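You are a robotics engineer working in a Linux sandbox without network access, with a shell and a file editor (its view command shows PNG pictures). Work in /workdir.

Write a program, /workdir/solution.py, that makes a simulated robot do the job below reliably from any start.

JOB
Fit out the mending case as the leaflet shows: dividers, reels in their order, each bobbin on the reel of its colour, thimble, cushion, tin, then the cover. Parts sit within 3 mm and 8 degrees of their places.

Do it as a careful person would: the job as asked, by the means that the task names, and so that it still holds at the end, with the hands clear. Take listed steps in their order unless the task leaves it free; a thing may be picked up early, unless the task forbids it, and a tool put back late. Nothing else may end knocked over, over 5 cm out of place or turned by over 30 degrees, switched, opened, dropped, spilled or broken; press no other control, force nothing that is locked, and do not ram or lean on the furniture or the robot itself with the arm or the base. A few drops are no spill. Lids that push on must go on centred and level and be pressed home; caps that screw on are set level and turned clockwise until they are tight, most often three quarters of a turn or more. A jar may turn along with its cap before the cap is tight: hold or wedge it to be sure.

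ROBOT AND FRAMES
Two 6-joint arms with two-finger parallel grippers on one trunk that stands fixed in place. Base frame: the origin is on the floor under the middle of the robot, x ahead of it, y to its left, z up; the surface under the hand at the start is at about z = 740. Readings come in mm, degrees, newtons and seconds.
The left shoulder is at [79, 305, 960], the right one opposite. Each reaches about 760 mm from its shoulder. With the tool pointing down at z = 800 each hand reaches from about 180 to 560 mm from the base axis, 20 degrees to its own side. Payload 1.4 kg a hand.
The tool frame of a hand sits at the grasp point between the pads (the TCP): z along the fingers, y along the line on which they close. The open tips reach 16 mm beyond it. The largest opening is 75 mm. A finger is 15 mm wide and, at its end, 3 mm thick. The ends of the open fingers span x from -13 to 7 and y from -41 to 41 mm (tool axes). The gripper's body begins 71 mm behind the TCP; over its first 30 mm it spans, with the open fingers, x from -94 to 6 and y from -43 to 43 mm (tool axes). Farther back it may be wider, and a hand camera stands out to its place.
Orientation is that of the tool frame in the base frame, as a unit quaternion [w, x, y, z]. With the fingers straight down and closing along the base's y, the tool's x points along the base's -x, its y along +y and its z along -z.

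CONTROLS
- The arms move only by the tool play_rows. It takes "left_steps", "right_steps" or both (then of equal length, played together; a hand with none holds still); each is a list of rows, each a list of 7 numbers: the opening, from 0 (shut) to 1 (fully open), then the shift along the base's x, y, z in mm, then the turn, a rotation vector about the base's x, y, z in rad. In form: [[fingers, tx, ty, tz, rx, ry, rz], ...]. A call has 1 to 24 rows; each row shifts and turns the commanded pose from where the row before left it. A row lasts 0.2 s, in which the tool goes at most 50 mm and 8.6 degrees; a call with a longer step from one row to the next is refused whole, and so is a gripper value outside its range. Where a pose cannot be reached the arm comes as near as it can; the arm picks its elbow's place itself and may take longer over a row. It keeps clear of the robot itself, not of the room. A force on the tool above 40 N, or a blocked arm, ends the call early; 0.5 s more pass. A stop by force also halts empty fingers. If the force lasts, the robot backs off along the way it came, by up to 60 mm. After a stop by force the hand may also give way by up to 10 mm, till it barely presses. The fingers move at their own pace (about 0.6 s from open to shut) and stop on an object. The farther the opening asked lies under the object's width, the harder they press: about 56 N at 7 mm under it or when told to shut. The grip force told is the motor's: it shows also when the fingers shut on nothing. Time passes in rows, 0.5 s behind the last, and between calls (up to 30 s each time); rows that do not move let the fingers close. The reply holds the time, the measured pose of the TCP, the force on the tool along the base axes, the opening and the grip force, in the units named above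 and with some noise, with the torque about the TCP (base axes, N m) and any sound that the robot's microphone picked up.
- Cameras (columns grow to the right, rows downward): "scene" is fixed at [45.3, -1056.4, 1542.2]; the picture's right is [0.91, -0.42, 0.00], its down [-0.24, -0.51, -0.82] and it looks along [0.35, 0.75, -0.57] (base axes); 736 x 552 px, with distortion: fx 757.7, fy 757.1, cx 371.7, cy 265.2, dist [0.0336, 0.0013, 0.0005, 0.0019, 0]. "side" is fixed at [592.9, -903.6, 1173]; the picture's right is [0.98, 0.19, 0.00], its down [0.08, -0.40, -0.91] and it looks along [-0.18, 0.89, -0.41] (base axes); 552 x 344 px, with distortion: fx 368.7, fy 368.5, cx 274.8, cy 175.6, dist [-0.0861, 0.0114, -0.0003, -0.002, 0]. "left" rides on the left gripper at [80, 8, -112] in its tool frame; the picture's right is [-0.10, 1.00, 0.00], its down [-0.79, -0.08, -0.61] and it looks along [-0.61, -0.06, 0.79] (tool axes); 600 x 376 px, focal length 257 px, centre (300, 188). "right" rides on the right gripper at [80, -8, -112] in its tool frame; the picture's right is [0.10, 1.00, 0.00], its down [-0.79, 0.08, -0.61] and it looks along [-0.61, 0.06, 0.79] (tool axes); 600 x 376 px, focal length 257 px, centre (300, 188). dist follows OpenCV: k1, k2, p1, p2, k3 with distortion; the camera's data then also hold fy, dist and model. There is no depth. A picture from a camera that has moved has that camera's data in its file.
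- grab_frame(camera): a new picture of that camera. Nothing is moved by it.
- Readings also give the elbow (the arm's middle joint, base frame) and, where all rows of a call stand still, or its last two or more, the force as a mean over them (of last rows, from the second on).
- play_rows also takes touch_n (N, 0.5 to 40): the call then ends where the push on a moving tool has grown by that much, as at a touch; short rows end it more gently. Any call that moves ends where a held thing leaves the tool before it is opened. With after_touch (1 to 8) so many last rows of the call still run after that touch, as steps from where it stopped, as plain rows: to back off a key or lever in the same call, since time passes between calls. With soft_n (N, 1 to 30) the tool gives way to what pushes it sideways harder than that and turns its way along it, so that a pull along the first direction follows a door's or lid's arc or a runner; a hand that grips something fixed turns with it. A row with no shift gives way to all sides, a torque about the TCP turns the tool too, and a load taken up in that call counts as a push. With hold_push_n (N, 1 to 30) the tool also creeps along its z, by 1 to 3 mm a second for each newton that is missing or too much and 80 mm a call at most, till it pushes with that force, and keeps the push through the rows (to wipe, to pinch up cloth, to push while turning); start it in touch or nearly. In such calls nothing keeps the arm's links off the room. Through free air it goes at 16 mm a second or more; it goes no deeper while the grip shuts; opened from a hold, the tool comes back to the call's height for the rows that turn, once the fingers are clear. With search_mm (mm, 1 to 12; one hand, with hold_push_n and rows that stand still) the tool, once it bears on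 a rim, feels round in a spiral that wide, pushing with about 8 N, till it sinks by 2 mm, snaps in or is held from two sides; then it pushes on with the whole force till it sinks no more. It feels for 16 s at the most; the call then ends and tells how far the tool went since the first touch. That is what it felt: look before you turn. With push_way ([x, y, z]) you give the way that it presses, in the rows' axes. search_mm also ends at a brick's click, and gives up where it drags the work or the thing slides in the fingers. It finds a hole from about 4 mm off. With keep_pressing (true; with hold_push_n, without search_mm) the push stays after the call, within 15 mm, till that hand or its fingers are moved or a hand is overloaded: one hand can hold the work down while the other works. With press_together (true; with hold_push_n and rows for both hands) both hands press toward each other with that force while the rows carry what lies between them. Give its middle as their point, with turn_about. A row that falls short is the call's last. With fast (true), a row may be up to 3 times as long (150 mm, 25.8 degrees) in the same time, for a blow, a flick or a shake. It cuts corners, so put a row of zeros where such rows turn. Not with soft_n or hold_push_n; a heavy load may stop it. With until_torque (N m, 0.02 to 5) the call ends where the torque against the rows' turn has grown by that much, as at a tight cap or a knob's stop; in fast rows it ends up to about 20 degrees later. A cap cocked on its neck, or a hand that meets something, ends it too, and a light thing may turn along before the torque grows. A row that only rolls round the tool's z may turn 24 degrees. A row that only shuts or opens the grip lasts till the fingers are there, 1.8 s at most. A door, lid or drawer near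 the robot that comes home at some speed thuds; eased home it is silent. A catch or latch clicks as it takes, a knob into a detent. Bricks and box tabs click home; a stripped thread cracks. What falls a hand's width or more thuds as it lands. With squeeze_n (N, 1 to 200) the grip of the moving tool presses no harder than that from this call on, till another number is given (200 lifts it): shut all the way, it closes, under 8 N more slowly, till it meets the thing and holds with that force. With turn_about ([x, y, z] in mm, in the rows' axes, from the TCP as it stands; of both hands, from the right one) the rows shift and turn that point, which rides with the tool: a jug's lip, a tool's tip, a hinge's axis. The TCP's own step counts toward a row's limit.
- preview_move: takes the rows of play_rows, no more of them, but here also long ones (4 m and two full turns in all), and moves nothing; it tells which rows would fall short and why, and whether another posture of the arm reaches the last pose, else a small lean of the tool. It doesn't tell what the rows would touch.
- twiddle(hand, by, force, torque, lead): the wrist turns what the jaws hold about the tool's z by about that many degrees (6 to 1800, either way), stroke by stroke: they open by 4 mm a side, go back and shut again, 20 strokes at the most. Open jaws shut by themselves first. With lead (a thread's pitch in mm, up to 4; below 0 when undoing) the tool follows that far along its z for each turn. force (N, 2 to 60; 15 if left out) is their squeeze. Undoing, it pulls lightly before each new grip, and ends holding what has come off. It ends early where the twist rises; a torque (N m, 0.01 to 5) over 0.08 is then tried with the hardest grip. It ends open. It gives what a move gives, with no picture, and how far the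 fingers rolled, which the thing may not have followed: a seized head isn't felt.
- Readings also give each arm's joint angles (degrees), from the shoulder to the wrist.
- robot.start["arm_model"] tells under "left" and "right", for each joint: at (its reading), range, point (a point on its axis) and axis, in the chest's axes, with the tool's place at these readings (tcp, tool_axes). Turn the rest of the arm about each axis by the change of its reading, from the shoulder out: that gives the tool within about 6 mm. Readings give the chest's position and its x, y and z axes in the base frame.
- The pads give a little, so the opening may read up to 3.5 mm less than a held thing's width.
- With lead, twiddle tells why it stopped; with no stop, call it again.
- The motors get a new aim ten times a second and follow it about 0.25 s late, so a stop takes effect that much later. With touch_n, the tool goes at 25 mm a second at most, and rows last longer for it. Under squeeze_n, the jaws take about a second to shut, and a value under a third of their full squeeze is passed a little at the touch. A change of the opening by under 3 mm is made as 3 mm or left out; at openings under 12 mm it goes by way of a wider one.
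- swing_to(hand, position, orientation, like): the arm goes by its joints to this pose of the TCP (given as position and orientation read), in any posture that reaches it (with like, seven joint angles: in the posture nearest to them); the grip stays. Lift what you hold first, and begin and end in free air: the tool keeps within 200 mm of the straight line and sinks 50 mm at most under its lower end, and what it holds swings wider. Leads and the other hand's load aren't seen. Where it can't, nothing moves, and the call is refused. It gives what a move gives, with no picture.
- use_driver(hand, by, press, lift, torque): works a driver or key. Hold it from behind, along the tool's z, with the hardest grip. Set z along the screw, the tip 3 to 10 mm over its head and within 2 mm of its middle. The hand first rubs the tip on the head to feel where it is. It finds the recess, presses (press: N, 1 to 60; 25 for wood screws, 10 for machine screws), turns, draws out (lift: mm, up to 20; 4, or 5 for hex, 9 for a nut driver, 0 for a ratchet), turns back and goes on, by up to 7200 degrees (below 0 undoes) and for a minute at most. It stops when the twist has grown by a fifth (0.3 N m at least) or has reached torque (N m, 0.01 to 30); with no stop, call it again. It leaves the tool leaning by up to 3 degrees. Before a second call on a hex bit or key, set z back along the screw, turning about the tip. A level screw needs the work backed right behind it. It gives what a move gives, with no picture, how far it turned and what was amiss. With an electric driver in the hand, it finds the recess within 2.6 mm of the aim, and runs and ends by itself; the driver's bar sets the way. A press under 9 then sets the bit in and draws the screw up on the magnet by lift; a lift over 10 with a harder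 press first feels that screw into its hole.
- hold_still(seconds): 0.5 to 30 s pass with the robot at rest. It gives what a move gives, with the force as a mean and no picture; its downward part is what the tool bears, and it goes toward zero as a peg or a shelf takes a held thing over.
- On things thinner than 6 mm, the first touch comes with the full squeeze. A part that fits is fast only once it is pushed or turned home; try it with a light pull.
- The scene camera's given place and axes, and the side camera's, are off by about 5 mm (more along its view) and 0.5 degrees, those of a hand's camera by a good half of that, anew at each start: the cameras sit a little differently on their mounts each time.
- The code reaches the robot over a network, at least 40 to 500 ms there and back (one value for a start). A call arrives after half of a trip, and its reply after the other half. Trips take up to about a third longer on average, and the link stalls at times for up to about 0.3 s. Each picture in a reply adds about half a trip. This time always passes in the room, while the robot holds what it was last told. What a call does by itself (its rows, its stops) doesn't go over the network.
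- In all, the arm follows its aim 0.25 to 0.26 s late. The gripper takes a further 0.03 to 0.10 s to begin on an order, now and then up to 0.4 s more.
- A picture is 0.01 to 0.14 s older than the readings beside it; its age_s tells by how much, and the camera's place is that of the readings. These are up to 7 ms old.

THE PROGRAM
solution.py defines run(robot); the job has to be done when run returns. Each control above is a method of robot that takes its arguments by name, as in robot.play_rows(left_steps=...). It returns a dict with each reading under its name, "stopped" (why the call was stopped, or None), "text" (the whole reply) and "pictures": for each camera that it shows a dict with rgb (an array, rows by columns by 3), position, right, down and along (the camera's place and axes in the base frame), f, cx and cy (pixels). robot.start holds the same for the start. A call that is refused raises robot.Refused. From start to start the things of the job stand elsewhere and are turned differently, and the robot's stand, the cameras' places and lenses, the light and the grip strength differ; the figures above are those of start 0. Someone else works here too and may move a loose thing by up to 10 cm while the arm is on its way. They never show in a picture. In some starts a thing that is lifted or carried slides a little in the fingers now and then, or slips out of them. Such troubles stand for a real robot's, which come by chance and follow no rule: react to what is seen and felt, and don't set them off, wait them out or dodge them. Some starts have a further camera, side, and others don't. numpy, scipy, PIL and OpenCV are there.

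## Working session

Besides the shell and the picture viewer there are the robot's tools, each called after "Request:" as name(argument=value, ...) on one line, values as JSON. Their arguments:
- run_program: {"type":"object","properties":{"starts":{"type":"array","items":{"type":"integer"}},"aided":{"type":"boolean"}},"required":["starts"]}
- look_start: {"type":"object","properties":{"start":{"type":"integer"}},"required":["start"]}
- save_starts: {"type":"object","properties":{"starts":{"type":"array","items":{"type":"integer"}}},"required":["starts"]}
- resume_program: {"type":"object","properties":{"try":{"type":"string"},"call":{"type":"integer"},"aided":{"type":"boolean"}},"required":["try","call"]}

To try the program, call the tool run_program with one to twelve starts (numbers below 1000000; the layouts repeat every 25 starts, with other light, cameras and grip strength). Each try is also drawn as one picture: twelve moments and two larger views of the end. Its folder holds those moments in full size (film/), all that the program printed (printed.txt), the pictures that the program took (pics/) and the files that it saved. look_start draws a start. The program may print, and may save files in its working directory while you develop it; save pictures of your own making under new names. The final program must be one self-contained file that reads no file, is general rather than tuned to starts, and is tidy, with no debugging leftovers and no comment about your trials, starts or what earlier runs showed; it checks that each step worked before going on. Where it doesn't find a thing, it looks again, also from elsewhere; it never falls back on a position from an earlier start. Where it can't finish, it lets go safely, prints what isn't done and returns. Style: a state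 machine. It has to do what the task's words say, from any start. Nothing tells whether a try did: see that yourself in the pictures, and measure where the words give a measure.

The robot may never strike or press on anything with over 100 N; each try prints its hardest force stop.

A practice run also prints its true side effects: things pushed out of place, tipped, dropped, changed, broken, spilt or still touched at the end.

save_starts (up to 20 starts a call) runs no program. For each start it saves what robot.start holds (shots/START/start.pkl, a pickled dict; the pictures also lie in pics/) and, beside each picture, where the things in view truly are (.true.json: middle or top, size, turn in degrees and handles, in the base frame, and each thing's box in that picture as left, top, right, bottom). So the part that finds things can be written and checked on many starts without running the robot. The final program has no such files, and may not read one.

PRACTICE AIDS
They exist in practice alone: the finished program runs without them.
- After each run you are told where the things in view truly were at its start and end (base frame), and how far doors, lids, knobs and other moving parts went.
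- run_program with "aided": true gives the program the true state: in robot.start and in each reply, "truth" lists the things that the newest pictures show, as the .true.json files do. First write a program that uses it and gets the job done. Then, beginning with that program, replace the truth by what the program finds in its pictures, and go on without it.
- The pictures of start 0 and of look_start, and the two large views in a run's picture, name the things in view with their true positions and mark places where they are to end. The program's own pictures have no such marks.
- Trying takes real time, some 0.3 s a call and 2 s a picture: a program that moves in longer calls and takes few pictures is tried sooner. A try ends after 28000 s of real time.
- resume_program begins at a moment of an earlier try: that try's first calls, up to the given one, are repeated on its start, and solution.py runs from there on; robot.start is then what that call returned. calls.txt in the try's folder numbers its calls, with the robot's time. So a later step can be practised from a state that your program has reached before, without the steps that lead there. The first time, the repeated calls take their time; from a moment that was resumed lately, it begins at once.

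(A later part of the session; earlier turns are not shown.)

Request:
run_program(starts=[0,1,4,6,8,11,13,17])

```text
start 0: the program ran to its end; ended at 97 s after 99 calls; force stops 0; side effects: none; picture: runs/009_start0/film.png
truly, at the start (base frame, mm): mending case middle [566.0, -50.0, 771.0], turned 179.0 degrees; long divider middle [477.0, 298.0, 758.0], turned -75.0 degrees; short divider middle [361.0, 267.0, 758.0], turned -75.0 degrees; short divider middle [400.0, 278.0, 758.0], turned -75.0 degrees; short divider middle [438.0, 288.0, 758.0], turned -75.0 degrees; red cotton reel middle [512.0, -197.0, 759.0], turned -4.0 degrees; red bobbin middle [376.0, -409.0, 746.0], turned -168.0 degrees; blue cotton reel middle [404.0, -191.0, 759.0], turned -91.0 degrees; blue bobbin middle [685.0, -167.0, 746.0], turned -36.0 degrees; green cotton reel middle [616.0, -411.0, 759.0], turned -46.0 degrees; green bobbin middle [365.0, -265.0, 746.0], turned -102.0 degrees; black cotton reel middle [427.0, -440.0, 759.0], turned 178.0 degrees; black bobbin middle [532.0, -447.0, 746.0], turned 144.0 degrees; thimble middle [354.0, 16.0, 751.0], turned -10.0 degrees; pin cushion middle [514.0, -289.0, 760.0], turned 148.0 degrees; button tin middle [658.0, -272.0, 763.0], turned -113.0 degrees
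truly, at the end (base frame, mm): mending case middle [566.0, -50.0, 771.0], turned 179.0 degrees; long divider middle [477.0, 298.0, 758.0], turned -75.0 degrees; short divider middle [361.0, 267.0, 758.0], turned -75.0 degrees; short divider middle [400.0, 278.0, 758.0], turned -75.0 degrees; short divider middle [438.0, 288.0, 758.0], turned -75.0 degrees; red cotton reel middle [512.0, -197.0, 759.0], turned -4.0 degrees; red bobbin middle [376.0, -409.0, 746.0], turned -168.0 degrees; blue cotton reel middle [404.0, -191.0, 759.0], turned -91.0 degrees; blue bobbin middle [685.0, -167.0, 746.0], turned -36.0 degrees; green cotton reel middle [616.0, -411.0, 759.0], turned -46.0 degrees; green bobbin middle [365.0, -265.0, 746.0], turned -102.0 degrees; black cotton reel middle [427.0, -440.0, 759.0], turned 178.0 degrees; black bobbin middle [532.0, -447.0, 746.0], turned 144.0 degrees; thimble middle [354.0, 16.0, 751.0], turned -10.0 degrees; pin cushion middle [514.0, -289.0, 760.0], turned 148.0 degrees; button tin middle [658.0, -272.0, 763.0], turned -113.0 degrees

start 1: the program ran to its end; ended at 137 s after 99 calls; force stops 0; side effects: none; picture: runs/009_start1/film.png
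truly, at the start (base frame, mm): mending case middle [492.0, 13.0, 771.0], turned 94.0 degrees; long divider middle [463.0, 334.0, 758.0], turned -91.0 degrees; short divider middle [343.0, 337.0, 758.0], turned -91.0 degrees; short divider middle [383.0, 336.0, 758.0], turned -91.0 degrees; short divider middle [423.0, 335.0, 758.0], turned -91.0 degrees; red cotton reel middle [543.0, -287.0, 759.0], turned 143.0 degrees; red bobbin middle [367.0, -40.0, 746.0], turned 100.0 degrees; blue cotton reel middle [507.0, -173.0, 759.0], turned 11.0 degrees; blue bobbin middle [639.0, -94.0, 746.0], turned 47.0 degrees; green cotton reel middle [537.0, -474.0, 759.0], turned 78.0 degrees; green bobbin middle [584.0, -229.0, 746.0], turned 125.0 degrees; black cotton reel middle [326.0, 46.0, 759.0], turned 79.0 degrees; black bobbin middle [380.0, -150.0, 746.0], turned -154.0 degrees; thimble middle [628.0, -284.0, 751.0], turned 50.0 degrees; pin cushion middle [642.0, -341.0, 760.0], turned 145.0 degrees; button tin middle [538.0, -373.0, 763.0], turned -172.0 degrees
truly, at the end (base frame, mm): mending case middle [492.0, 13.0, 771.0], turned 94.0 degrees; long divider middle [463.0, 334.0, 758.0], turned -91.0 degrees; short divider middle [343.0, 337.0, 758.0], turned -91.0 degrees; short divider middle [383.0, 336.0, 758.0], turned -91.0 degrees; short divider middle [423.0, 335.0, 758.0], turned -91.0 degrees; red cotton reel middle [543.0, -287.0, 759.0], turned 143.0 degrees; red bobbin middle [367.0, -40.0, 746.0], turned 100.0 degrees; blue cotton reel middle [507.0, -173.0, 759.0], turned 11.0 degrees; blue bobbin middle [639.0, -94.0, 746.0], turned 47.0 degrees; green cotton reel middle [537.0, -474.0, 759.0], turned 78.0 degrees; green bobbin middle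 [584.0, -229.0, 746.0], turned 125.0 degrees; black cotton reel middle [326.0, 46.0, 759.0], turned 79.0 degrees; black bobbin middle [380.0, -150.0, 746.0], turned -154.0 degrees; thimble middle [628.0, -284.0, 751.0], turned 50.0 degrees; pin cushion middle [642.0, -341.0, 760.0], turned 145.0 degrees; button tin middle [538.0, -373.0, 763.0], turned -172.0 degrees

start 4: the program crashed; ended at 8 s after 4 calls; force stops 0; side effects: none; picture: runs/009_start4/film.png
truly, at the start (base frame, mm): mending case middle [665.0, 64.0, 771.0], turned -33.0 degrees; long divider middle [551.0, 340.0, 758.0], turned -98.0 degrees; short divider middle [432.0, 358.0, 758.0], turned -98.0 degrees; short divider middle [472.0, 352.0, 758.0], turned -98.0 degrees; short divider middle [511.0, 346.0, 758.0], turned -98.0 degrees; red cotton reel middle [631.0, -191.0, 759.0], turned -146.0 degrees; red bobbin middle [534.0, -256.0, 746.0], turned -163.0 degrees; blue cotton reel middle [592.0, -301.0, 759.0], turned 93.0 degrees; blue bobbin middle [428.0, -140.0, 746.0], turned 64.0 degrees; green cotton reel middle [453.0, -288.0, 759.0], turned -54.0 degrees; green bobbin middle [699.0, -290.0, 746.0], turned -166.0 degrees; black cotton reel middle [470.0, -38.0, 759.0], turned -165.0 degrees; black bobbin middle [450.0, 103.0, 746.0], turned 116.0 degrees; thimble middle [620.0, -136.0, 751.0], turned -146.0 degrees; pin cushion middle [730.0, -137.0, 760.0], turned -78.0 degrees; button tin middle [507.0, -140.0, 763.0], turned 4.0 degrees
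truly, at the end (base frame, mm): mending case middle [665.0, 64.0, 771.0], turned -33.0 degrees; long divider middle [551.0, 340.0, 758.0], turned -98.0 degrees; short divider middle [432.0, 358.0, 758.0], turned -98.0 degrees; short divider middle [472.0, 352.0, 758.0], turned -98.0 degrees; short divider middle [511.0, 346.0, 758.0], turned -98.0 degrees; red cotton reel middle [631.0, -191.0, 759.0], turned -146.0 degrees; red bobbin middle [534.0, -256.0, 746.0], turned -163.0 degrees; blue cotton reel middle [592.0, -301.0, 759.0], turned 93.0 degrees; blue bobbin middle [428.0, -140.0, 746.0], turned 64.0 degrees; green cotton reel middle [453.0, -288.0, 759.0], turned -54.0 degrees; green bobbin middle [699.0, -290.0, 746.0], turned -166.0 degrees; black cotton reel middle [470.0, -38.0, 759.0], turned -165.0 degrees; black bobbin middle [450.0, 103.0, 746.0], turned 116.0 degrees; thimble middle [620.0, -136.0, 751.0], turned -146.0 degrees; pin cushion middle [730.0, -137.0, 760.0], turned -78.0 degrees; button tin middle [507.0, -140.0, 763.0], turned 4.0 degrees
Traceback (most recent call last):
  File "/workdir/dev/exp2.py", line 14, in run
    if view: a.travel(a.viewpoint(x.case[:3,3],UNKNOWN,*view),UNKNOWN)
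                                  ~~~~~~^^^^^^
TypeError: 'NoneType' object is not subscriptable

start 6: the program ran to its end; ended at 98 s after 99 calls; force stops 0; side effects: none; picture: runs/009_start6/film.png
truly, at the start (base frame, mm): mending case middle [534.0, 111.0, 771.0], turned 4.0 degrees; long divider middle [534.0, 323.0, 758.0], turned -110.0 degrees; short divider middle [421.0, 363.0, 758.0], turned -110.0 degrees; short divider middle [458.0, 350.0, 758.0], turned -110.0 degrees; short divider middle [496.0, 336.0, 758.0], turned -110.0 degrees; red cotton reel middle [420.0, -134.0, 759.0], turned -155.0 degrees; red bobbin middle [566.0, -323.0, 746.0], turned -10.0 degrees; blue cotton reel middle [343.0, -93.0, 759.0], turned 60.0 degrees; blue bobbin middle [286.0, -41.0, 746.0], turned -71.0 degrees; green cotton reel middle [617.0, -298.0, 759.0], turned -134.0 degrees; green bobbin middle [475.0, -53.0, 746.0], turned 177.0 degrees; black cotton reel middle [422.0, -72.0, 759.0], turned -88.0 degrees; black bobbin middle [532.0, -201.0, 746.0], turned -96.0 degrees; thimble middle [322.0, 183.0, 751.0], turned -82.0 degrees; pin cushion middle [625.0, -201.0, 760.0], turned -8.0 degrees; button tin middle [355.0, 134.0, 763.0], turned 27.0 degrees
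truly, at the end (base frame, mm): mending case middle [534.0, 111.0, 771.0], turned 4.0 degrees; long divider middle [534.0, 323.0, 758.0], turned -110.0 degrees; short divider middle [421.0, 363.0, 758.0], turned -110.0 degrees; short divider middle [458.0, 350.0, 758.0], turned -110.0 degrees; short divider middle [496.0, 336.0, 758.0], turned -110.0 degrees; red cotton reel middle [420.0, -134.0, 759.0], turned -155.0 degrees; red bobbin middle [566.0, -323.0, 746.0], turned -10.0 degrees; blue cotton reel middle [343.0, -93.0, 759.0], turned 60.0 degrees; blue bobbin middle [286.0, -41.0, 746.0], turned -71.0 degrees; green cotton reel middle [617.0, -298.0, 759.0], turned -134.0 degrees; green bobbin middle [475.0, -53.0, 746.0], turned 177.0 degrees; black cotton reel middle [422.0, -72.0, 759.0], turned -88.0 degrees; black bobbin middle [532.0, -201.0, 746.0], turned -96.0 degrees; thimble middle [322.0, 183.0, 751.0], turned -82.0 degrees; pin cushion middle [625.0, -201.0, 760.0], turned -8.0 degrees; button tin middle [355.0, 134.0, 763.0], turned 27.0 degrees

start 8: the program ran to its end; ended at 134 s after 99 calls; force stops 0; side effects: none; picture: runs/009_start8/film.png
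truly, at the start (base frame, mm): mending case middle [618.0, 136.0, 771.0], turned 4.0 degrees; long divider middle [506.0, 367.0, 758.0], turned -95.0 degrees; short divider middle [386.0, 378.0, 758.0], turned -95.0 degrees; short divider middle [426.0, 374.0, 758.0], turned -95.0 degrees; short divider middle [466.0, 371.0, 758.0], turned -95.0 degrees; red cotton reel middle [442.0, -112.0, 759.0], turned -23.0 degrees; red bobbin middle [390.0, -263.0, 746.0], turned 155.0 degrees; blue cotton reel middle [408.0, -214.0, 759.0], turned -164.0 degrees; blue bobbin middle [469.0, -309.0, 746.0], turned 57.0 degrees; green cotton reel middle [462.0, -167.0, 759.0], turned -84.0 degrees; green bobbin middle [376.0, 5.0, 746.0], turned 78.0 degrees; black cotton reel middle [545.0, -41.0, 759.0], turned -32.0 degrees; black bobbin middle [658.0, -26.0, 746.0], turned -138.0 degrees; thimble middle [345.0, 166.0, 751.0], turned -174.0 degrees; pin cushion middle [738.0, -173.0, 760.0], turned -85.0 degrees; button tin middle [465.0, 9.0, 763.0], turned -165.0 degrees
truly, at the end (base frame, mm): mending case middle [618.0, 136.0, 771.0], turned 4.0 degrees; long divider middle [506.0, 367.0, 758.0], turned -95.0 degrees; short divider middle [386.0, 378.0, 758.0], turned -95.0 degrees; short divider middle [426.0, 374.0, 758.0], turned -95.0 degrees; short divider middle [466.0, 371.0, 758.0], turned -95.0 degrees; red cotton reel middle [442.0, -112.0, 759.0], turned -23.0 degrees; red bobbin middle [390.0, -263.0, 746.0], turned 155.0 degrees; blue cotton reel middle [408.0, -214.0, 759.0], turned -164.0 degrees; blue bobbin middle [469.0, -309.0, 746.0], turned 57.0 degrees; green cotton reel middle [462.0, -167.0, 759.0], turned -84.0 degrees; green bobbin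 middle [376.0, 5.0, 746.0], turned 78.0 degrees; black cotton reel middle [545.0, -41.0, 759.0], turned -32.0 degrees; black bobbin middle [658.0, -26.0, 746.0], turned -138.0 degrees; thimble middle [345.0, 166.0, 751.0], turned -174.0 degrees; pin cushion middle [738.0, -173.0, 760.0], turned -85.0 degrees; button tin middle [465.0, 9.0, 763.0], turned -165.0 degrees

start 11: the program ran to its end; ended at 114 s after 99 calls; force stops 0; side effects: none; picture: runs/009_start11/film.png
truly, at the start (base frame, mm): mending case middle [621.0, -10.0, 771.0], turned 97.0 degrees; long divider middle [504.0, 316.0, 758.0], turned -95.0 degrees; short divider middle [385.0, 326.0, 758.0], turned -95.0 degrees; short divider middle [425.0, 323.0, 758.0], turned -95.0 degrees; short divider middle [464.0, 319.0, 758.0], turned -95.0 degrees; red cotton reel middle [502.0, -272.0, 759.0], turned 61.0 degrees; red bobbin middle [373.0, -33.0, 746.0], turned -85.0 degrees; blue cotton reel middle [492.0, -146.0, 759.0], turned -157.0 degrees; blue bobbin middle [572.0, -466.0, 746.0], turned -70.0 degrees; green cotton reel middle [536.0, -326.0, 759.0], turned 100.0 degrees; green bobbin middle [423.0, -334.0, 746.0], turned -31.0 degrees; black cotton reel middle [523.0, -217.0, 759.0], turned 59.0 degrees; black bobbin middle [492.0, -424.0, 746.0], turned 101.0 degrees; thimble middle [495.0, -8.0, 751.0], turned -28.0 degrees; pin cushion middle [389.0, -215.0, 760.0], turned -62.0 degrees; button tin middle [632.0, -211.0, 763.0], turned -105.0 degrees
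truly, at the end (base frame, mm): mending case middle [621.0, -10.0, 771.0], turned 97.0 degrees; long divider middle [504.0, 316.0, 758.0], turned -95.0 degrees; short divider middle [385.0, 326.0, 758.0], turned -95.0 degrees; short divider middle [425.0, 323.0, 758.0], turned -95.0 degrees; short divider middle [464.0, 319.0, 758.0], turned -95.0 degrees; red cotton reel middle [502.0, -272.0, 759.0], turned 61.0 degrees; red bobbin middle [373.0, -33.0, 746.0], turned -85.0 degrees; blue cotton reel middle [492.0, -146.0, 759.0], turned -157.0 degrees; blue bobbin middle [572.0, -466.0, 746.0], turned -70.0 degrees; green cotton reel middle [536.0, -326.0, 759.0], turned 100.0 degrees; green bobbin middle [423.0, -334.0, 746.0], turned -31.0 degrees; black cotton reel middle [523.0, -217.0, 759.0], turned 59.0 degrees; black bobbin middle [492.0, -424.0, 746.0], turned 101.0 degrees; thimble middle [495.0, -8.0, 751.0], turned -28.0 degrees; pin cushion middle [389.0, -215.0, 760.0], turned -62.0 degrees; button tin middle [632.0, -211.0, 763.0], turned -105.0 degrees

start 13: the program ran to its end; ended at 114 s after 99 calls; force stops 0; side effects: none; picture: runs/009_start13/film.png
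truly, at the start (base frame, mm): mending case middle [489.0, 109.0, 771.0], turned -5.0 degrees; long divider middle [480.0, 471.0, 758.0], turned -86.0 degrees; short divider middle [360.0, 464.0, 758.0], turned -86.0 degrees; short divider middle [400.0, 466.0, 758.0], turned -86.0 degrees; short divider middle [440.0, 469.0, 758.0], turned -86.0 degrees; red cotton reel middle [555.0, -157.0, 759.0], turned 158.0 degrees; red bobbin middle [439.0, -58.0, 746.0], turned -107.0 degrees; blue cotton reel middle [650.0, -31.0, 759.0], turned 90.0 degrees; blue bobbin middle [532.0, -228.0, 746.0], turned -125.0 degrees; green cotton reel middle [722.0, -231.0, 759.0], turned -137.0 degrees; green bobbin middle [552.0, -39.0, 746.0], turned -83.0 degrees; black cotton reel middle [311.0, 79.0, 759.0], turned -82.0 degrees; black bobbin middle [426.0, -5.0, 746.0], turned 91.0 degrees; thimble middle [443.0, 299.0, 751.0], turned -35.0 degrees; pin cushion middle [571.0, -356.0, 760.0], turned 40.0 degrees; button tin middle [334.0, -269.0, 763.0], turned 76.0 degrees
truly, at the end (base frame, mm): mending case middle [489.0, 109.0, 771.0], turned -5.0 degrees; long divider middle [480.0, 471.0, 758.0], turned -86.0 degrees; short divider middle [360.0, 464.0, 758.0], turned -86.0 degrees; short divider middle [400.0, 466.0, 758.0], turned -86.0 degrees; short divider middle [440.0, 469.0, 758.0], turned -86.0 degrees; red cotton reel middle [555.0, -157.0, 759.0], turned 158.0 degrees; red bobbin middle [439.0, -58.0, 746.0], turned -107.0 degrees; blue cotton reel middle [650.0, -31.0, 759.0], turned 90.0 degrees; blue bobbin middle [532.0, -228.0, 746.0], turned -125.0 degrees; green cotton reel middle [722.0, -231.0, 759.0], turned -137.0 degrees; green bobbin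 middle [552.0, -39.0, 746.0], turned -83.0 degrees; black cotton reel middle [311.0, 79.0, 759.0], turned -82.0 degrees; black bobbin middle [426.0, -5.0, 746.0], turned 91.0 degrees; thimble middle [443.0, 299.0, 751.0], turned -35.0 degrees; pin cushion middle [571.0, -356.0, 760.0], turned 40.0 degrees; button tin middle [334.0, -269.0, 763.0], turned 76.0 degrees

start 17: the program ran to its end; ended at 117 s after 99 calls; force stops 0; side effects: none; picture: runs/009_start17/film.png
truly, at the start (base frame, mm): mending case middle [692.0, -33.0, 771.0], turned 82.0 degrees; long divider middle [596.0, 308.0, 758.0], turned -122.0 degrees; short divider middle [494.0, 372.0, 758.0], turned -122.0 degrees; short divider middle [528.0, 350.0, 758.0], turned -122.0 degrees; short divider middle [562.0, 329.0, 758.0], turned -122.0 degrees; red cotton reel middle [549.0, -159.0, 759.0], turned 61.0 degrees; red bobbin middle [488.0, -133.0, 746.0], turned -124.0 degrees; blue cotton reel middle [525.0, -491.0, 759.0], turned -52.0 degrees; blue bobbin middle [669.0, -225.0, 746.0], turned -110.0 degrees; green cotton reel middle [428.0, -192.0, 759.0], turned -108.0 degrees; green bobbin middle [544.0, 34.0, 746.0], turned 78.0 degrees; black cotton reel middle [496.0, -215.0, 759.0], turned -19.0 degrees; black bobbin middle [506.0, -372.0, 746.0], turned -22.0 degrees; thimble middle [590.0, -331.0, 751.0], turned 110.0 degrees; pin cushion middle [674.0, -394.0, 760.0], turned -159.0 degrees; button tin middle [473.0, -78.0, 763.0], turned -155.0 degrees
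truly, at the end (base frame, mm): mending case middle [692.0, -33.0, 771.0], turned 82.0 degrees; long divider middle [596.0, 308.0, 758.0], turned -122.0 degrees; short divider middle [494.0, 372.0, 758.0], turned -122.0 degrees; short divider middle [528.0, 350.0, 758.0], turned -122.0 degrees; short divider middle [562.0, 329.0, 758.0], turned -122.0 degrees; red cotton reel middle [549.0, -159.0, 759.0], turned 61.0 degrees; red bobbin middle [488.0, -133.0, 746.0], turned -124.0 degrees; blue cotton reel middle [525.0, -491.0, 759.0], turned -52.0 degrees; blue bobbin middle [669.0, -225.0, 746.0], turned -110.0 degrees; green cotton reel middle [428.0, -192.0, 759.0], turned -108.0 degrees; green bobbin middle [544.0, 34.0, 746.0], turned 78.0 degrees; black cotton reel middle [496.0, -215.0, 759.0], turned -19.0 degrees; black bobbin middle [506.0, -372.0, 746.0], turned -22.0 degrees; thimble middle [590.0, -331.0, 751.0], turned 110.0 degrees; pin cushion middle [674.0, -394.0, 760.0], turned -159.0 degrees; button tin middle [473.0, -78.0, 763.0], turned -155.0 degrees
```

```bash
cd /workdir; for d in runs/009*; do echo $d; cut -c1-110 $d/log.txt | grep -v True | awk '{printf "%s ", ($2=="left"||$2=="right")? $3"/"int($4) : $0}'; echo; done
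```

```text
runs/009_start0
4 new landmark [572.68 -58.74 740.51] 179.87379494477014 0.88/287 0.95/339 0.92/353 0.96/322 0.87/327 0.88/326 0.95/399 0.89/308 0.79/275 0.83/283 0.9/347 0.95/348 0.95/323 99 [array([574.31, -54.32, 177.86])] cpu 6.305742039 99 CHECKPOINT survey 
runs/009_start1
4 new landmark [484.96   0.45 734.05] 95.87268878811918 0.92/321 0.95/323 0.86/315 0.98/370 0.97/349 0.86/288 0.93/350 0.83/332 0.95/343 0.92/344 0.83/304 0.94/297 0.82/298 99 [array([502.95,  19.28,  94.85])] cpu 5.968888512 99 CHECKPOINT survey 
runs/009_start11
4 new landmark [614.6  -14.98 736.88] 92.36130808240937 0.89/318 0.92/311 0.92/321 0.99/380 0.95/361 0.9/368 0.95/335 0.9/335 0.92/345 0.92/344 0.83/306 0.86/351 0.93/342 99 [array([617.82,  -9.62,  96.95])] cpu 6.140543491 99 CHECKPOINT survey 
runs/009_start13
4 new landmark [490.04 112.39 741.3 ] -5.043245643109287 0.93/340 0.97/361 0.97/372 0.86/276 0.88/314 0.9/329 0.88/295 0.91/368 0.91/370 0.94/338 0.94/311 0.92/332 0.92/328 99 [array([482.69, 115.24,  -3.63])] cpu 6.277374963 99 CHECKPOINT survey 
runs/009_start17
4 new landmark [696.21 -20.8  746.72] 82.25293957384926 0.86/315 0.82/261 0.83/259 0.87/325 0.87/327 0.83/282 0.91/261 0.95/356 0.9/340 0.89/340 0.87/296 0.96/309 0.93/377 99 [array([689.74, -45.83,  81.24])] cpu 6.251902819 99 CHECKPOINT survey 
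runs/009_start4
none/0 
runs/009_start6
4 new landmark [523.78 106.1  732.41] 5.427303608356913 0.91/337 0.87/306 0.9/350 0.9/355 0.94/326 0.97/324 none/0 0.87/312 0.91/330 0.91/313 0.9/334 0.91/336 0.73/264 99 [array([531.43, 120.89,   4.94])] cpu 6.123558482 99 CHECKPOINT survey 
runs/009_start8
4 new landmark [626.35 151.89 753.38] 1.535677409915291 0.97/309 0.89/318 0.89/321 0.82/320 0.84/326 0.97/308 0.88/369 0.96/375 0.92/326 0.89/325 0.94/312 0.91/353 0.98/346 99 [array([619.9 , 120.85,   2.33])] cpu 6.377185378 99 CHECKPOINT survey 
```

```bash
cd /workdir; ls; ls dev dev/src runs; wc -l dev/src/* dev/*.py
```

```text
dev
pics
runs
shots
solution.py
start0
v
dev:
Ms4.pkl
Ms4b.pkl
__pycache__
cal.py
exp1.py
exp2.py
fake.py
fing.py
fit2.py
fitcase.py
harness.py
kfit.py
kfit2.py
kin.py
kin6.pkl
lay.py
lib.py
pics.py
rec.py
rect.py
s2.pkl
s2.py
src
t1.py
t10.py
t11.py
t12.py
t13.py
t2.py
t3.py
t4.py
t5.py
t6.py
t7.py
t8.py
t9.py
track0.py
view.py

dev/src:
00_head.py
10_geometry.py
20_vision.py
30_models.py
35_hand.py
40_kinematics.py
45_search.py
50_arm.py

runs:
003_start0
004_start2
005_start2
006_start21
006_start24
006_start9
007_start2
008_start2
009_start0
009_start1
009_start11
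009_start13
009_start17
009_start4
009_start6
009_start8
   10 dev/src/00_head.py
  146 dev/src/10_geometry.py
  182 dev/src/20_vision.py
   71 dev/src/30_models.py
   40 dev/src/35_hand.py
  115 dev/src/40_kinematics.py
   78 dev/src/45_search.py
  160 dev/src/50_arm.py
   35 dev/cal.py
   49 dev/exp1.py
   29 dev/exp2.py
   15 dev/fake.py
   12 dev/fing.py
   24 dev/fit2.py
   71 dev/fitcase.py
   50 dev/harness.py
   19 dev/kfit.py
   34 dev/kfit2.py
   39 dev/kin.py
   13 dev/lay.py
   52 dev/lib.py
    7 dev/pics.py
   46 dev/rec.py
   22 dev/rect.py
   21 dev/s2.py
    8 dev/t1.py
   15 dev/t10.py
   17 dev/t11.py
    8 dev/t12.py
   12 dev/t13.py
   12 dev/t2.py
   28 dev/t3.py
   26 dev/t4.py
   23 dev/t5.py
   14 dev/t6.py
   37 dev/t7.py
   28 dev/t8.py
   26 dev/t9.py
   41 dev/track0.py
   19 dev/view.py
 1654 total
```

```bash
cd /workdir/dev/src; cat 00_head* 10_geometry* 20_vision*
```

```text
"""Fit out the mending case as its leaflet shows."""
import copy
import itertools

import cv2
import numpy as np
from numpy.linalg import inv, norm
from scipy.optimize import least_squares
from scipy.spatial import ConvexHull
from scipy.spatial.transform import Rotation
# ---------------------------------------------------------------- geometry

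EX, EY, EZ = np.eye(3)
TABLE = 740.0


def turn(axis, degrees):
    return Rotation.from_rotvec(np.multiply.outer(degrees, axis), degrees=True).as_matrix()


def pose(position=(0, 0, 0), rotation=np.eye(3)):
    """A 4 x 4 pose, or a stack of them."""
    shape = np.broadcast_shapes(np.shape(position)[:-1], rotation.shape[:-2])
    matrix = np.zeros((*shape, 4, 4))
    matrix[..., :3, :3], matrix[..., :3, 3], matrix[..., 3, 3] = rotation, position, 1
    return matrix


def standing(x, y, yaw=0.0, z=TABLE):
    return pose((x, y, z), turn(EZ, yaw))


def pointing_down(position, yaw, tilt=0.0):
    """A tool pose whose fingers point down, tilted toward the yaw; the camera lies behind."""
    return pose(position, turn(EZ, yaw) @ turn(EY, 180 - np.asarray(tilt)))


def shifted(frame, offset):
    return pose(frame[..., :3, 3] + offset, frame[..., :3, :3])


def bearing(vectors):
    return np.degrees(np.arctan2(vectors[..., 1], vectors[..., 0]))


def yaw_of(frame):
    return bearing(frame[..., :3, 0])


def lean_of(frame):
    return np.degrees(np.arccos(np.clip(frame[2, 2], -1, 1)))


def levelled(frame):
    return standing(*frame[:2, 3], yaw_of(frame))


def wrap(degrees, period=360):
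    return (degrees + period / 2) % period - period / 2


def apply(frame, points):
    return np.asarray(points, float) @ frame[:3, :3].T + frame[:3, 3]


def from_twist(twist):
    """The pose for a turn (rotation vector, degrees) and a shift (mm)."""
    return pose(twist[..., 3:], Rotation.from_rotvec(twist[..., :3], degrees=True).as_matrix())


def to_twist(frame):
    angles = Rotation.from_matrix(frame[..., :3, :3]).as_rotvec(degrees=True)
    return np.concatenate([angles, frame[..., :3, 3]], -1)


def difference(start, end):
    """The turn and the shift from one pose to another, in the base's axes."""
    rotation = end[..., :3, :3] @ np.swapaxes(start[..., :3, :3], -1, -2)
    return to_twist(pose(end[..., :3, 3] - start[..., :3, 3], rotation))


def straight(start, end, count):
    """Evenly spaced poses after the start, up to the end."""
    steps = from_twist(np.outer(np.arange(1, count + 1) / count, difference(start, end)))
    return pose(start[:3, 3] + steps[:, :3, 3], steps[:, :3, :3] @ start[:3, :3])


def unit(vectors):
    return vectors / np.maximum(norm(vectors, axis=-1, keepdims=True), 1e-9)


def ring_directions(count):
    angles = np.arange(count) * 2 * np.pi / count
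    return np.stack([np.cos(angles), np.sin(angles), np.zeros(count)], 1)


class Solid:
    """A convex body, as its corners and the planes of its faces."""

    def __init__(self, corners, planes=None):
        self.corners = np.asarray(corners, float)
        if planes is None:
            planes = np.unique(ConvexHull(self.corners).equations.round(5), axis=0)
        self.planes = planes

    @classmethod
    def box(cls, x, y, z):
        return cls(list(itertools.product(x, y, z)))

    @classmethod
    def round(cls, radius, z, centre=(0, 0)):
        rim = radius * ring_directions(16) + (*centre, 0)
        return cls(np.concatenate([rim + height * EZ for height in z]))

    def at(self, frame):
        return Solid(apply(frame, self.corners), self.planes @ inv(frame))

    def distance(self, points):
        return (self.planes[:, :3] @ points.T + self.planes[:, 3:]).max(0)

    def hides(self, points, eye, margin=0.0):
        """Which of the points it hides from the eye, when it is grown by the margin."""
        height = points @ self.planes[:, :3].T + self.planes[:, 3] - margin
        slope = unit(eye - points) @ self.planes[:, :3].T
        crossing = -height / np.where(np.abs(slope) < 1e-9, 1e-9, slope)
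        enter = np.where(slope < 0, crossing, 0).max(1)
        leave = np.where(slope >= 0, crossing, np.inf).min(1)
        return np.minimum(leave, norm(eye - points, axis=1)) > np.maximum(enter, 0) + 0.3

    def surface(self, spacing):
        """Points spread over its faces."""
        points = []
        for a, b, c in self.corners[ConvexHull(self.corners).simplices]:
            count = int(max(norm(b - a), norm(c - a), norm(c - b)) / spacing) + 1
            points += [a + ((b - a) * i + (c - a) * j) / count
                       for i in range(count + 1) for j in range(count + 1 - i)]
        points = np.concatenate([self.corners, points])
        _, first = np.unique(np.floor(points / spacing), axis=0, return_index=True)
        return points[np.union1d(first, np.arange(len(self.corners)))]


def placed(solids, frame):
    return [solid.at(frame) for solid in solids]


def clearance(frames, points, solids, enough=30.0):
    """For each of the frames, how near the points that it carries come to the solids."""
    frames = np.reshape(frames, (-1, 4, 4))
    least = np.full(len(frames), enough)
    cloud = np.einsum("nij,pj->npi", frames[:, :3, :3], points, optimize=True) + frames[:, None, :3, 3]
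    low, high = cloud.min(1) - enough, cloud.max(1) + enough
    for solid in solids:
        near = ((low < solid.corners.max(0)) & (high > solid.corners.min(0))).all(1)
        for k in np.flatnonzero(near):
            least[k] = min(least[k], solid.distance(cloud[k]).min())
    return least
# ---------------------------------------------------------------- pictures and edge fitting

# Mixes of red, green and blue, in units of the table's grey, that rise across an edge.
BRIGHT = np.array([0.4, 0.5, 0.1])
WOODY = np.array([0.9, 0.1, -0.9])
LIT_WOOD = np.array([0.9, 0.25, -0.65])
CRIMSON = np.array([0.6, -1.0, 0.2])
YELLOW = np.array([0.5, 0.4, -0.9])
PINK = np.array([0.9, -1.1, 0.3])
ANY_CHANGE = np.zeros(3)


class Picture:
    """A hand camera's picture, scaled so that the table is grey 1, with the camera's pose."""

    def __init__(self, data, camera, grey, hand, joints=None):
        self.rgb = (data["rgb"] / grey).astype(np.float32)
        self.smooth = cv2.GaussianBlur(self.rgb, (0, 0), 0.6)
        self.camera, self.eye, self.to_camera = camera, camera[:3, 3], inv(camera)
        self.focal, self.centre = data["f"], np.array([data["cx"], data["cy"]]) - 0.5
        self.size = np.array(self.rgb.shape[1::-1])
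        self.hand, self.joints = hand, joints

    def tinted(self):
        """The same picture with its green tint for brightness, which shows clear plastic."""
        red, green, _ = cv2.split(np.maximum(cv2.GaussianBlur(self.rgb, (0, 0), 1.3), 0.05))
        other = copy.copy(self)
        other.smooth = cv2.merge([15 * np.clip(np.log(green / red), -0.02, 0.15)] * 3)
        return other

    def project(self, points):
        local = apply(self.to_camera, points)
        return local[..., :2] / np.maximum(local[..., 2:], 1.0) * self.focal + self.centre

    def on_plane(self, pixels, z):
        flat = (np.asarray(pixels, float) - self.centre) / self.focal
        rays = np.concatenate([flat, np.ones_like(flat[..., :1])], -1) @ self.camera[:3, :3].T
        return self.eye + rays * (z - self.eye[2]) / np.minimum(rays[..., 2:], -1e-3)

    def shows(self, points, others=(), margin=1.5):
        """Which points lie inside the picture and behind neither the hand nor the others."""
        pixels = self.project(points)
        shown = ((pixels > 2) & (pixels < self.size - 3)).all(1)
        for solid in [*self.hand, *others]:
            if shown.any():
                shown[shown] = ~solid.hides(points[shown], self.eye, margin)
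        return shown

    def sample(self, pixels, image=None):
        pixels = pixels.astype(np.float32)
        return cv2.remap(self.smooth if image is None else image, pixels[..., 0], pixels[..., 1],
                         cv2.INTER_CUBIC, borderMode=cv2.BORDER_REPLICATE)

    def mask(self, solids, grow=0):
        mask = np.zeros(self.size[::-1], np.uint8)
        for solid in solids:
            if apply(self.to_camera, solid.corners)[:, 2].min() > 5:
                outline = cv2.convexHull(self.project(solid.corners).round().astype(np.int32))
                cv2.fillConvexPoly(mask, outline, 1)
        return cv2.dilate(mask, np.ones((2 * grow + 1,) * 2, np.uint8)) > 0


def edge_samples(points, along, inward, colour, faces):
    """Rows of: point, step to the next, way into its own face, colour mix, two normals to be faced."""
    fields = np.broadcast_arrays(points, along, inward, colour, faces[0], faces[-1])
    return np.stack(fields, 1).astype(float)


def line(start, end, inward, colour, faces=(EZ,), step=4.0):
    start, end = np.array(start, float), np.array(end, float)
    count = max(1, round(norm(end - start) / step))
    points = start + np.outer((np.arange(count) + 0.5) / count, end - start)
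    return edge_samples(points, (end - start) / count, inward, colour, faces)


def circle(centre, radius, inward, colour, faces=((0, 1),), count=36):
    """A level circle; inward and the normals are given as (outward, upward) pairs."""
    out = ring_directions(count)
    inward, *faces = [a * out + b * EZ for a, b in (inward, *faces)]
    along = np.cross(EZ, out) * 2 * np.pi * radius / count
    return edge_samples(centre + radius * out, along, inward, colour, faces)


def rectangle(x, y, z, inward, colour, faces=((0, 1),), step=4.0):
    """A level rectangle; inward and the normals are given as (outward, upward) pairs."""
    corners = [(x[0], y[0], z), (x[1], y[0], z), (x[1], y[1], z), (x[0], y[1], z)]
    sides = []
    for k, out in enumerate((-EY, EX, EY, -EX)):
        way, *normals = [a * out + b * EZ for a, b in (inward, *faces)]
        sides.append(line(corners[k], corners[(k + 1) % 4], way, colour, normals, step))
    return np.concatenate(sides)


class Model:
    """A rigid thing: its edges, the solids that hide some of them, and its round flanks."""

    def __init__(self, edges, solids=(), flanks=()):
        self.edges, self.solids, self.flanks = np.concatenate(edges), list(solids), flanks

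    def edges_seen_from(self, eye):
        edges = [self.edges]
        for (r0, z0), (r1, z1), colour in self.flanks:
            spread = np.degrees(np.arccos(min(1.0, r0 / max(norm(eye[:2]), 1e-6))))
            for side in (-1, 1):
                out = turn(EZ, side * spread) @ unit(eye * (1, 1, 0))
                edges.append(line(r0 * out + z0 * EZ, r1 * out + z1 * EZ, -out, colour,
                                  (unit(eye),), 2.0))
        edges = np.concatenate(edges)
        facing = (edges[:, 4:] * unit(eye - edges[:, 0])[:, None]).sum(2)
        edges = edges[(facing > 0.02).all(1)]
        for solid in self.solids:
            edges = edges[~solid.hides(edges[:, 0], eye)]
        return edges


def find_edges(picture, edges, frame, reach):
    """Search up to reach pixels across each edge sample: place, normal, strength, worth."""
    pixels, along, inward = (picture.project(apply(frame, edges[:, 0] + 0.1 * way))
                             for way in (0, edges[:, 1], edges[:, 2]))
    worth = np.minimum(1, 4 * norm(along - pixels, axis=1))
    along = unit(along - pixels)
    normal = along[:, ::-1] * (-1, 1)
    normal *= np.where(((inward - pixels) * normal).sum(1) < 0, -1, 1)[:, None]
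    step = 0.25 if reach < 5 else 0.5
    across = np.arange(-reach - 1, reach + 1.01, step)
    profile = np.mean([picture.sample((pixels + k * along)[:, None]
                                      + across[:, None] * normal[:, None])
                       for k in (-1.5, 0, 1.5)], 0)
    span = round(1 / step)
    change, across = profile[:, span:] - profile[:, :-span], across[span // 2:-span // 2]
    rise = np.where(edges[:, 3].any(1)[:, None], (change * edges[:, None, 3]).sum(2),
                    norm(change, axis=2) / np.sqrt(3))
    low, mid, high = rise[:, :-2], rise[:, 1:-1], rise[:, 2:]
    merit = np.where((mid >= low) & (mid > high), np.maximum(mid, 0), 0)
    best = (np.arange(len(edges)), np.argmax(merit * np.exp(-(across[1:-1] / reach) ** 2), 1))
    bend = np.minimum(low[best] - 2 * mid[best] + high[best], -1e-9)
    offset = across[1:-1][best[1]] + step * np.clip((low[best] - high[best]) / bend / 2, -1, 1)
    return pixels + offset[:, None] * normal, normal, merit[best], worth


class Fit:
    """A model's pose, fitted to the edges in pictures.

    spread is how far the guess may be off (degrees, mm, in the model's axes); support is the
    share of the edge samples in view that were found, and count their number.
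    """

    def __init__(self, pictures, model, guess, spread, reaches=(6, 3, 2), others=(), faint=0.06):
        self.pose, self.support, self.count = guess, 0.0, 0.0
        self.information = np.zeros((6, 6))
        prior = np.diag(1 / np.square(np.asarray(spread, float)))
        for reach in reaches:
            found = [*self._measure(pictures, model, reach, others)]
            if not found:
                self.support = self.count = 0.0
                return
            strength, worth = (np.concatenate([each[k] for each in found]) for k in (4, 5))
            trust = worth * np.clip(strength / faint - 0.5, 0, 2.5) / 2.5
            for scale in np.maximum(0.5, reach * np.array([0.5, 0.3, 0.2, 0.15])):
                error, slope = map(np.concatenate, zip(*(self._errors(*f[:4]) for f in found)))
                weight = trust / (1 + (error / scale) ** 2) ** 2 / max(1.0, 2 * scale) ** 2
                self.information = (slope.T * weight) @ slope
                pull = slope.T @ (weight * error) + prior @ to_twist(inv(guess) @ self.pose)
                self.pose = self.pose @ from_twist(-np.linalg.solve(self.information + prior, pull))
            self.count = worth[(np.abs(error) < 0.7) & (strength > faint)].sum()
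            self.support = self.count / worth.sum()

    def _measure(self, pictures, model, reach, others):
        for picture in pictures:
            edges = model.edges_seen_from(apply(inv(self.pose), picture.eye))
            edges = edges[picture.shows(apply(self.pose, edges[:, 0]), others)]
            if len(edges):
                yield picture, edges[:, 0], *find_edges(picture, edges, self.pose, reach)

    def _errors(self, picture, points, pixels, normal):
        to_camera = picture.to_camera @ self.pose
        local = apply(to_camera, points)
        flat = local[:, :2] / local[:, 2:]
        error = ((flat * picture.focal + picture.centre - pixels) * normal).sum(1)
        push = np.c_[normal, -(flat * normal).sum(1)] * picture.focal / local[:, 2:]
        push = push @ to_camera[:3, :3]
        return error, np.c_[np.radians(np.cross(points, push)), push]
```

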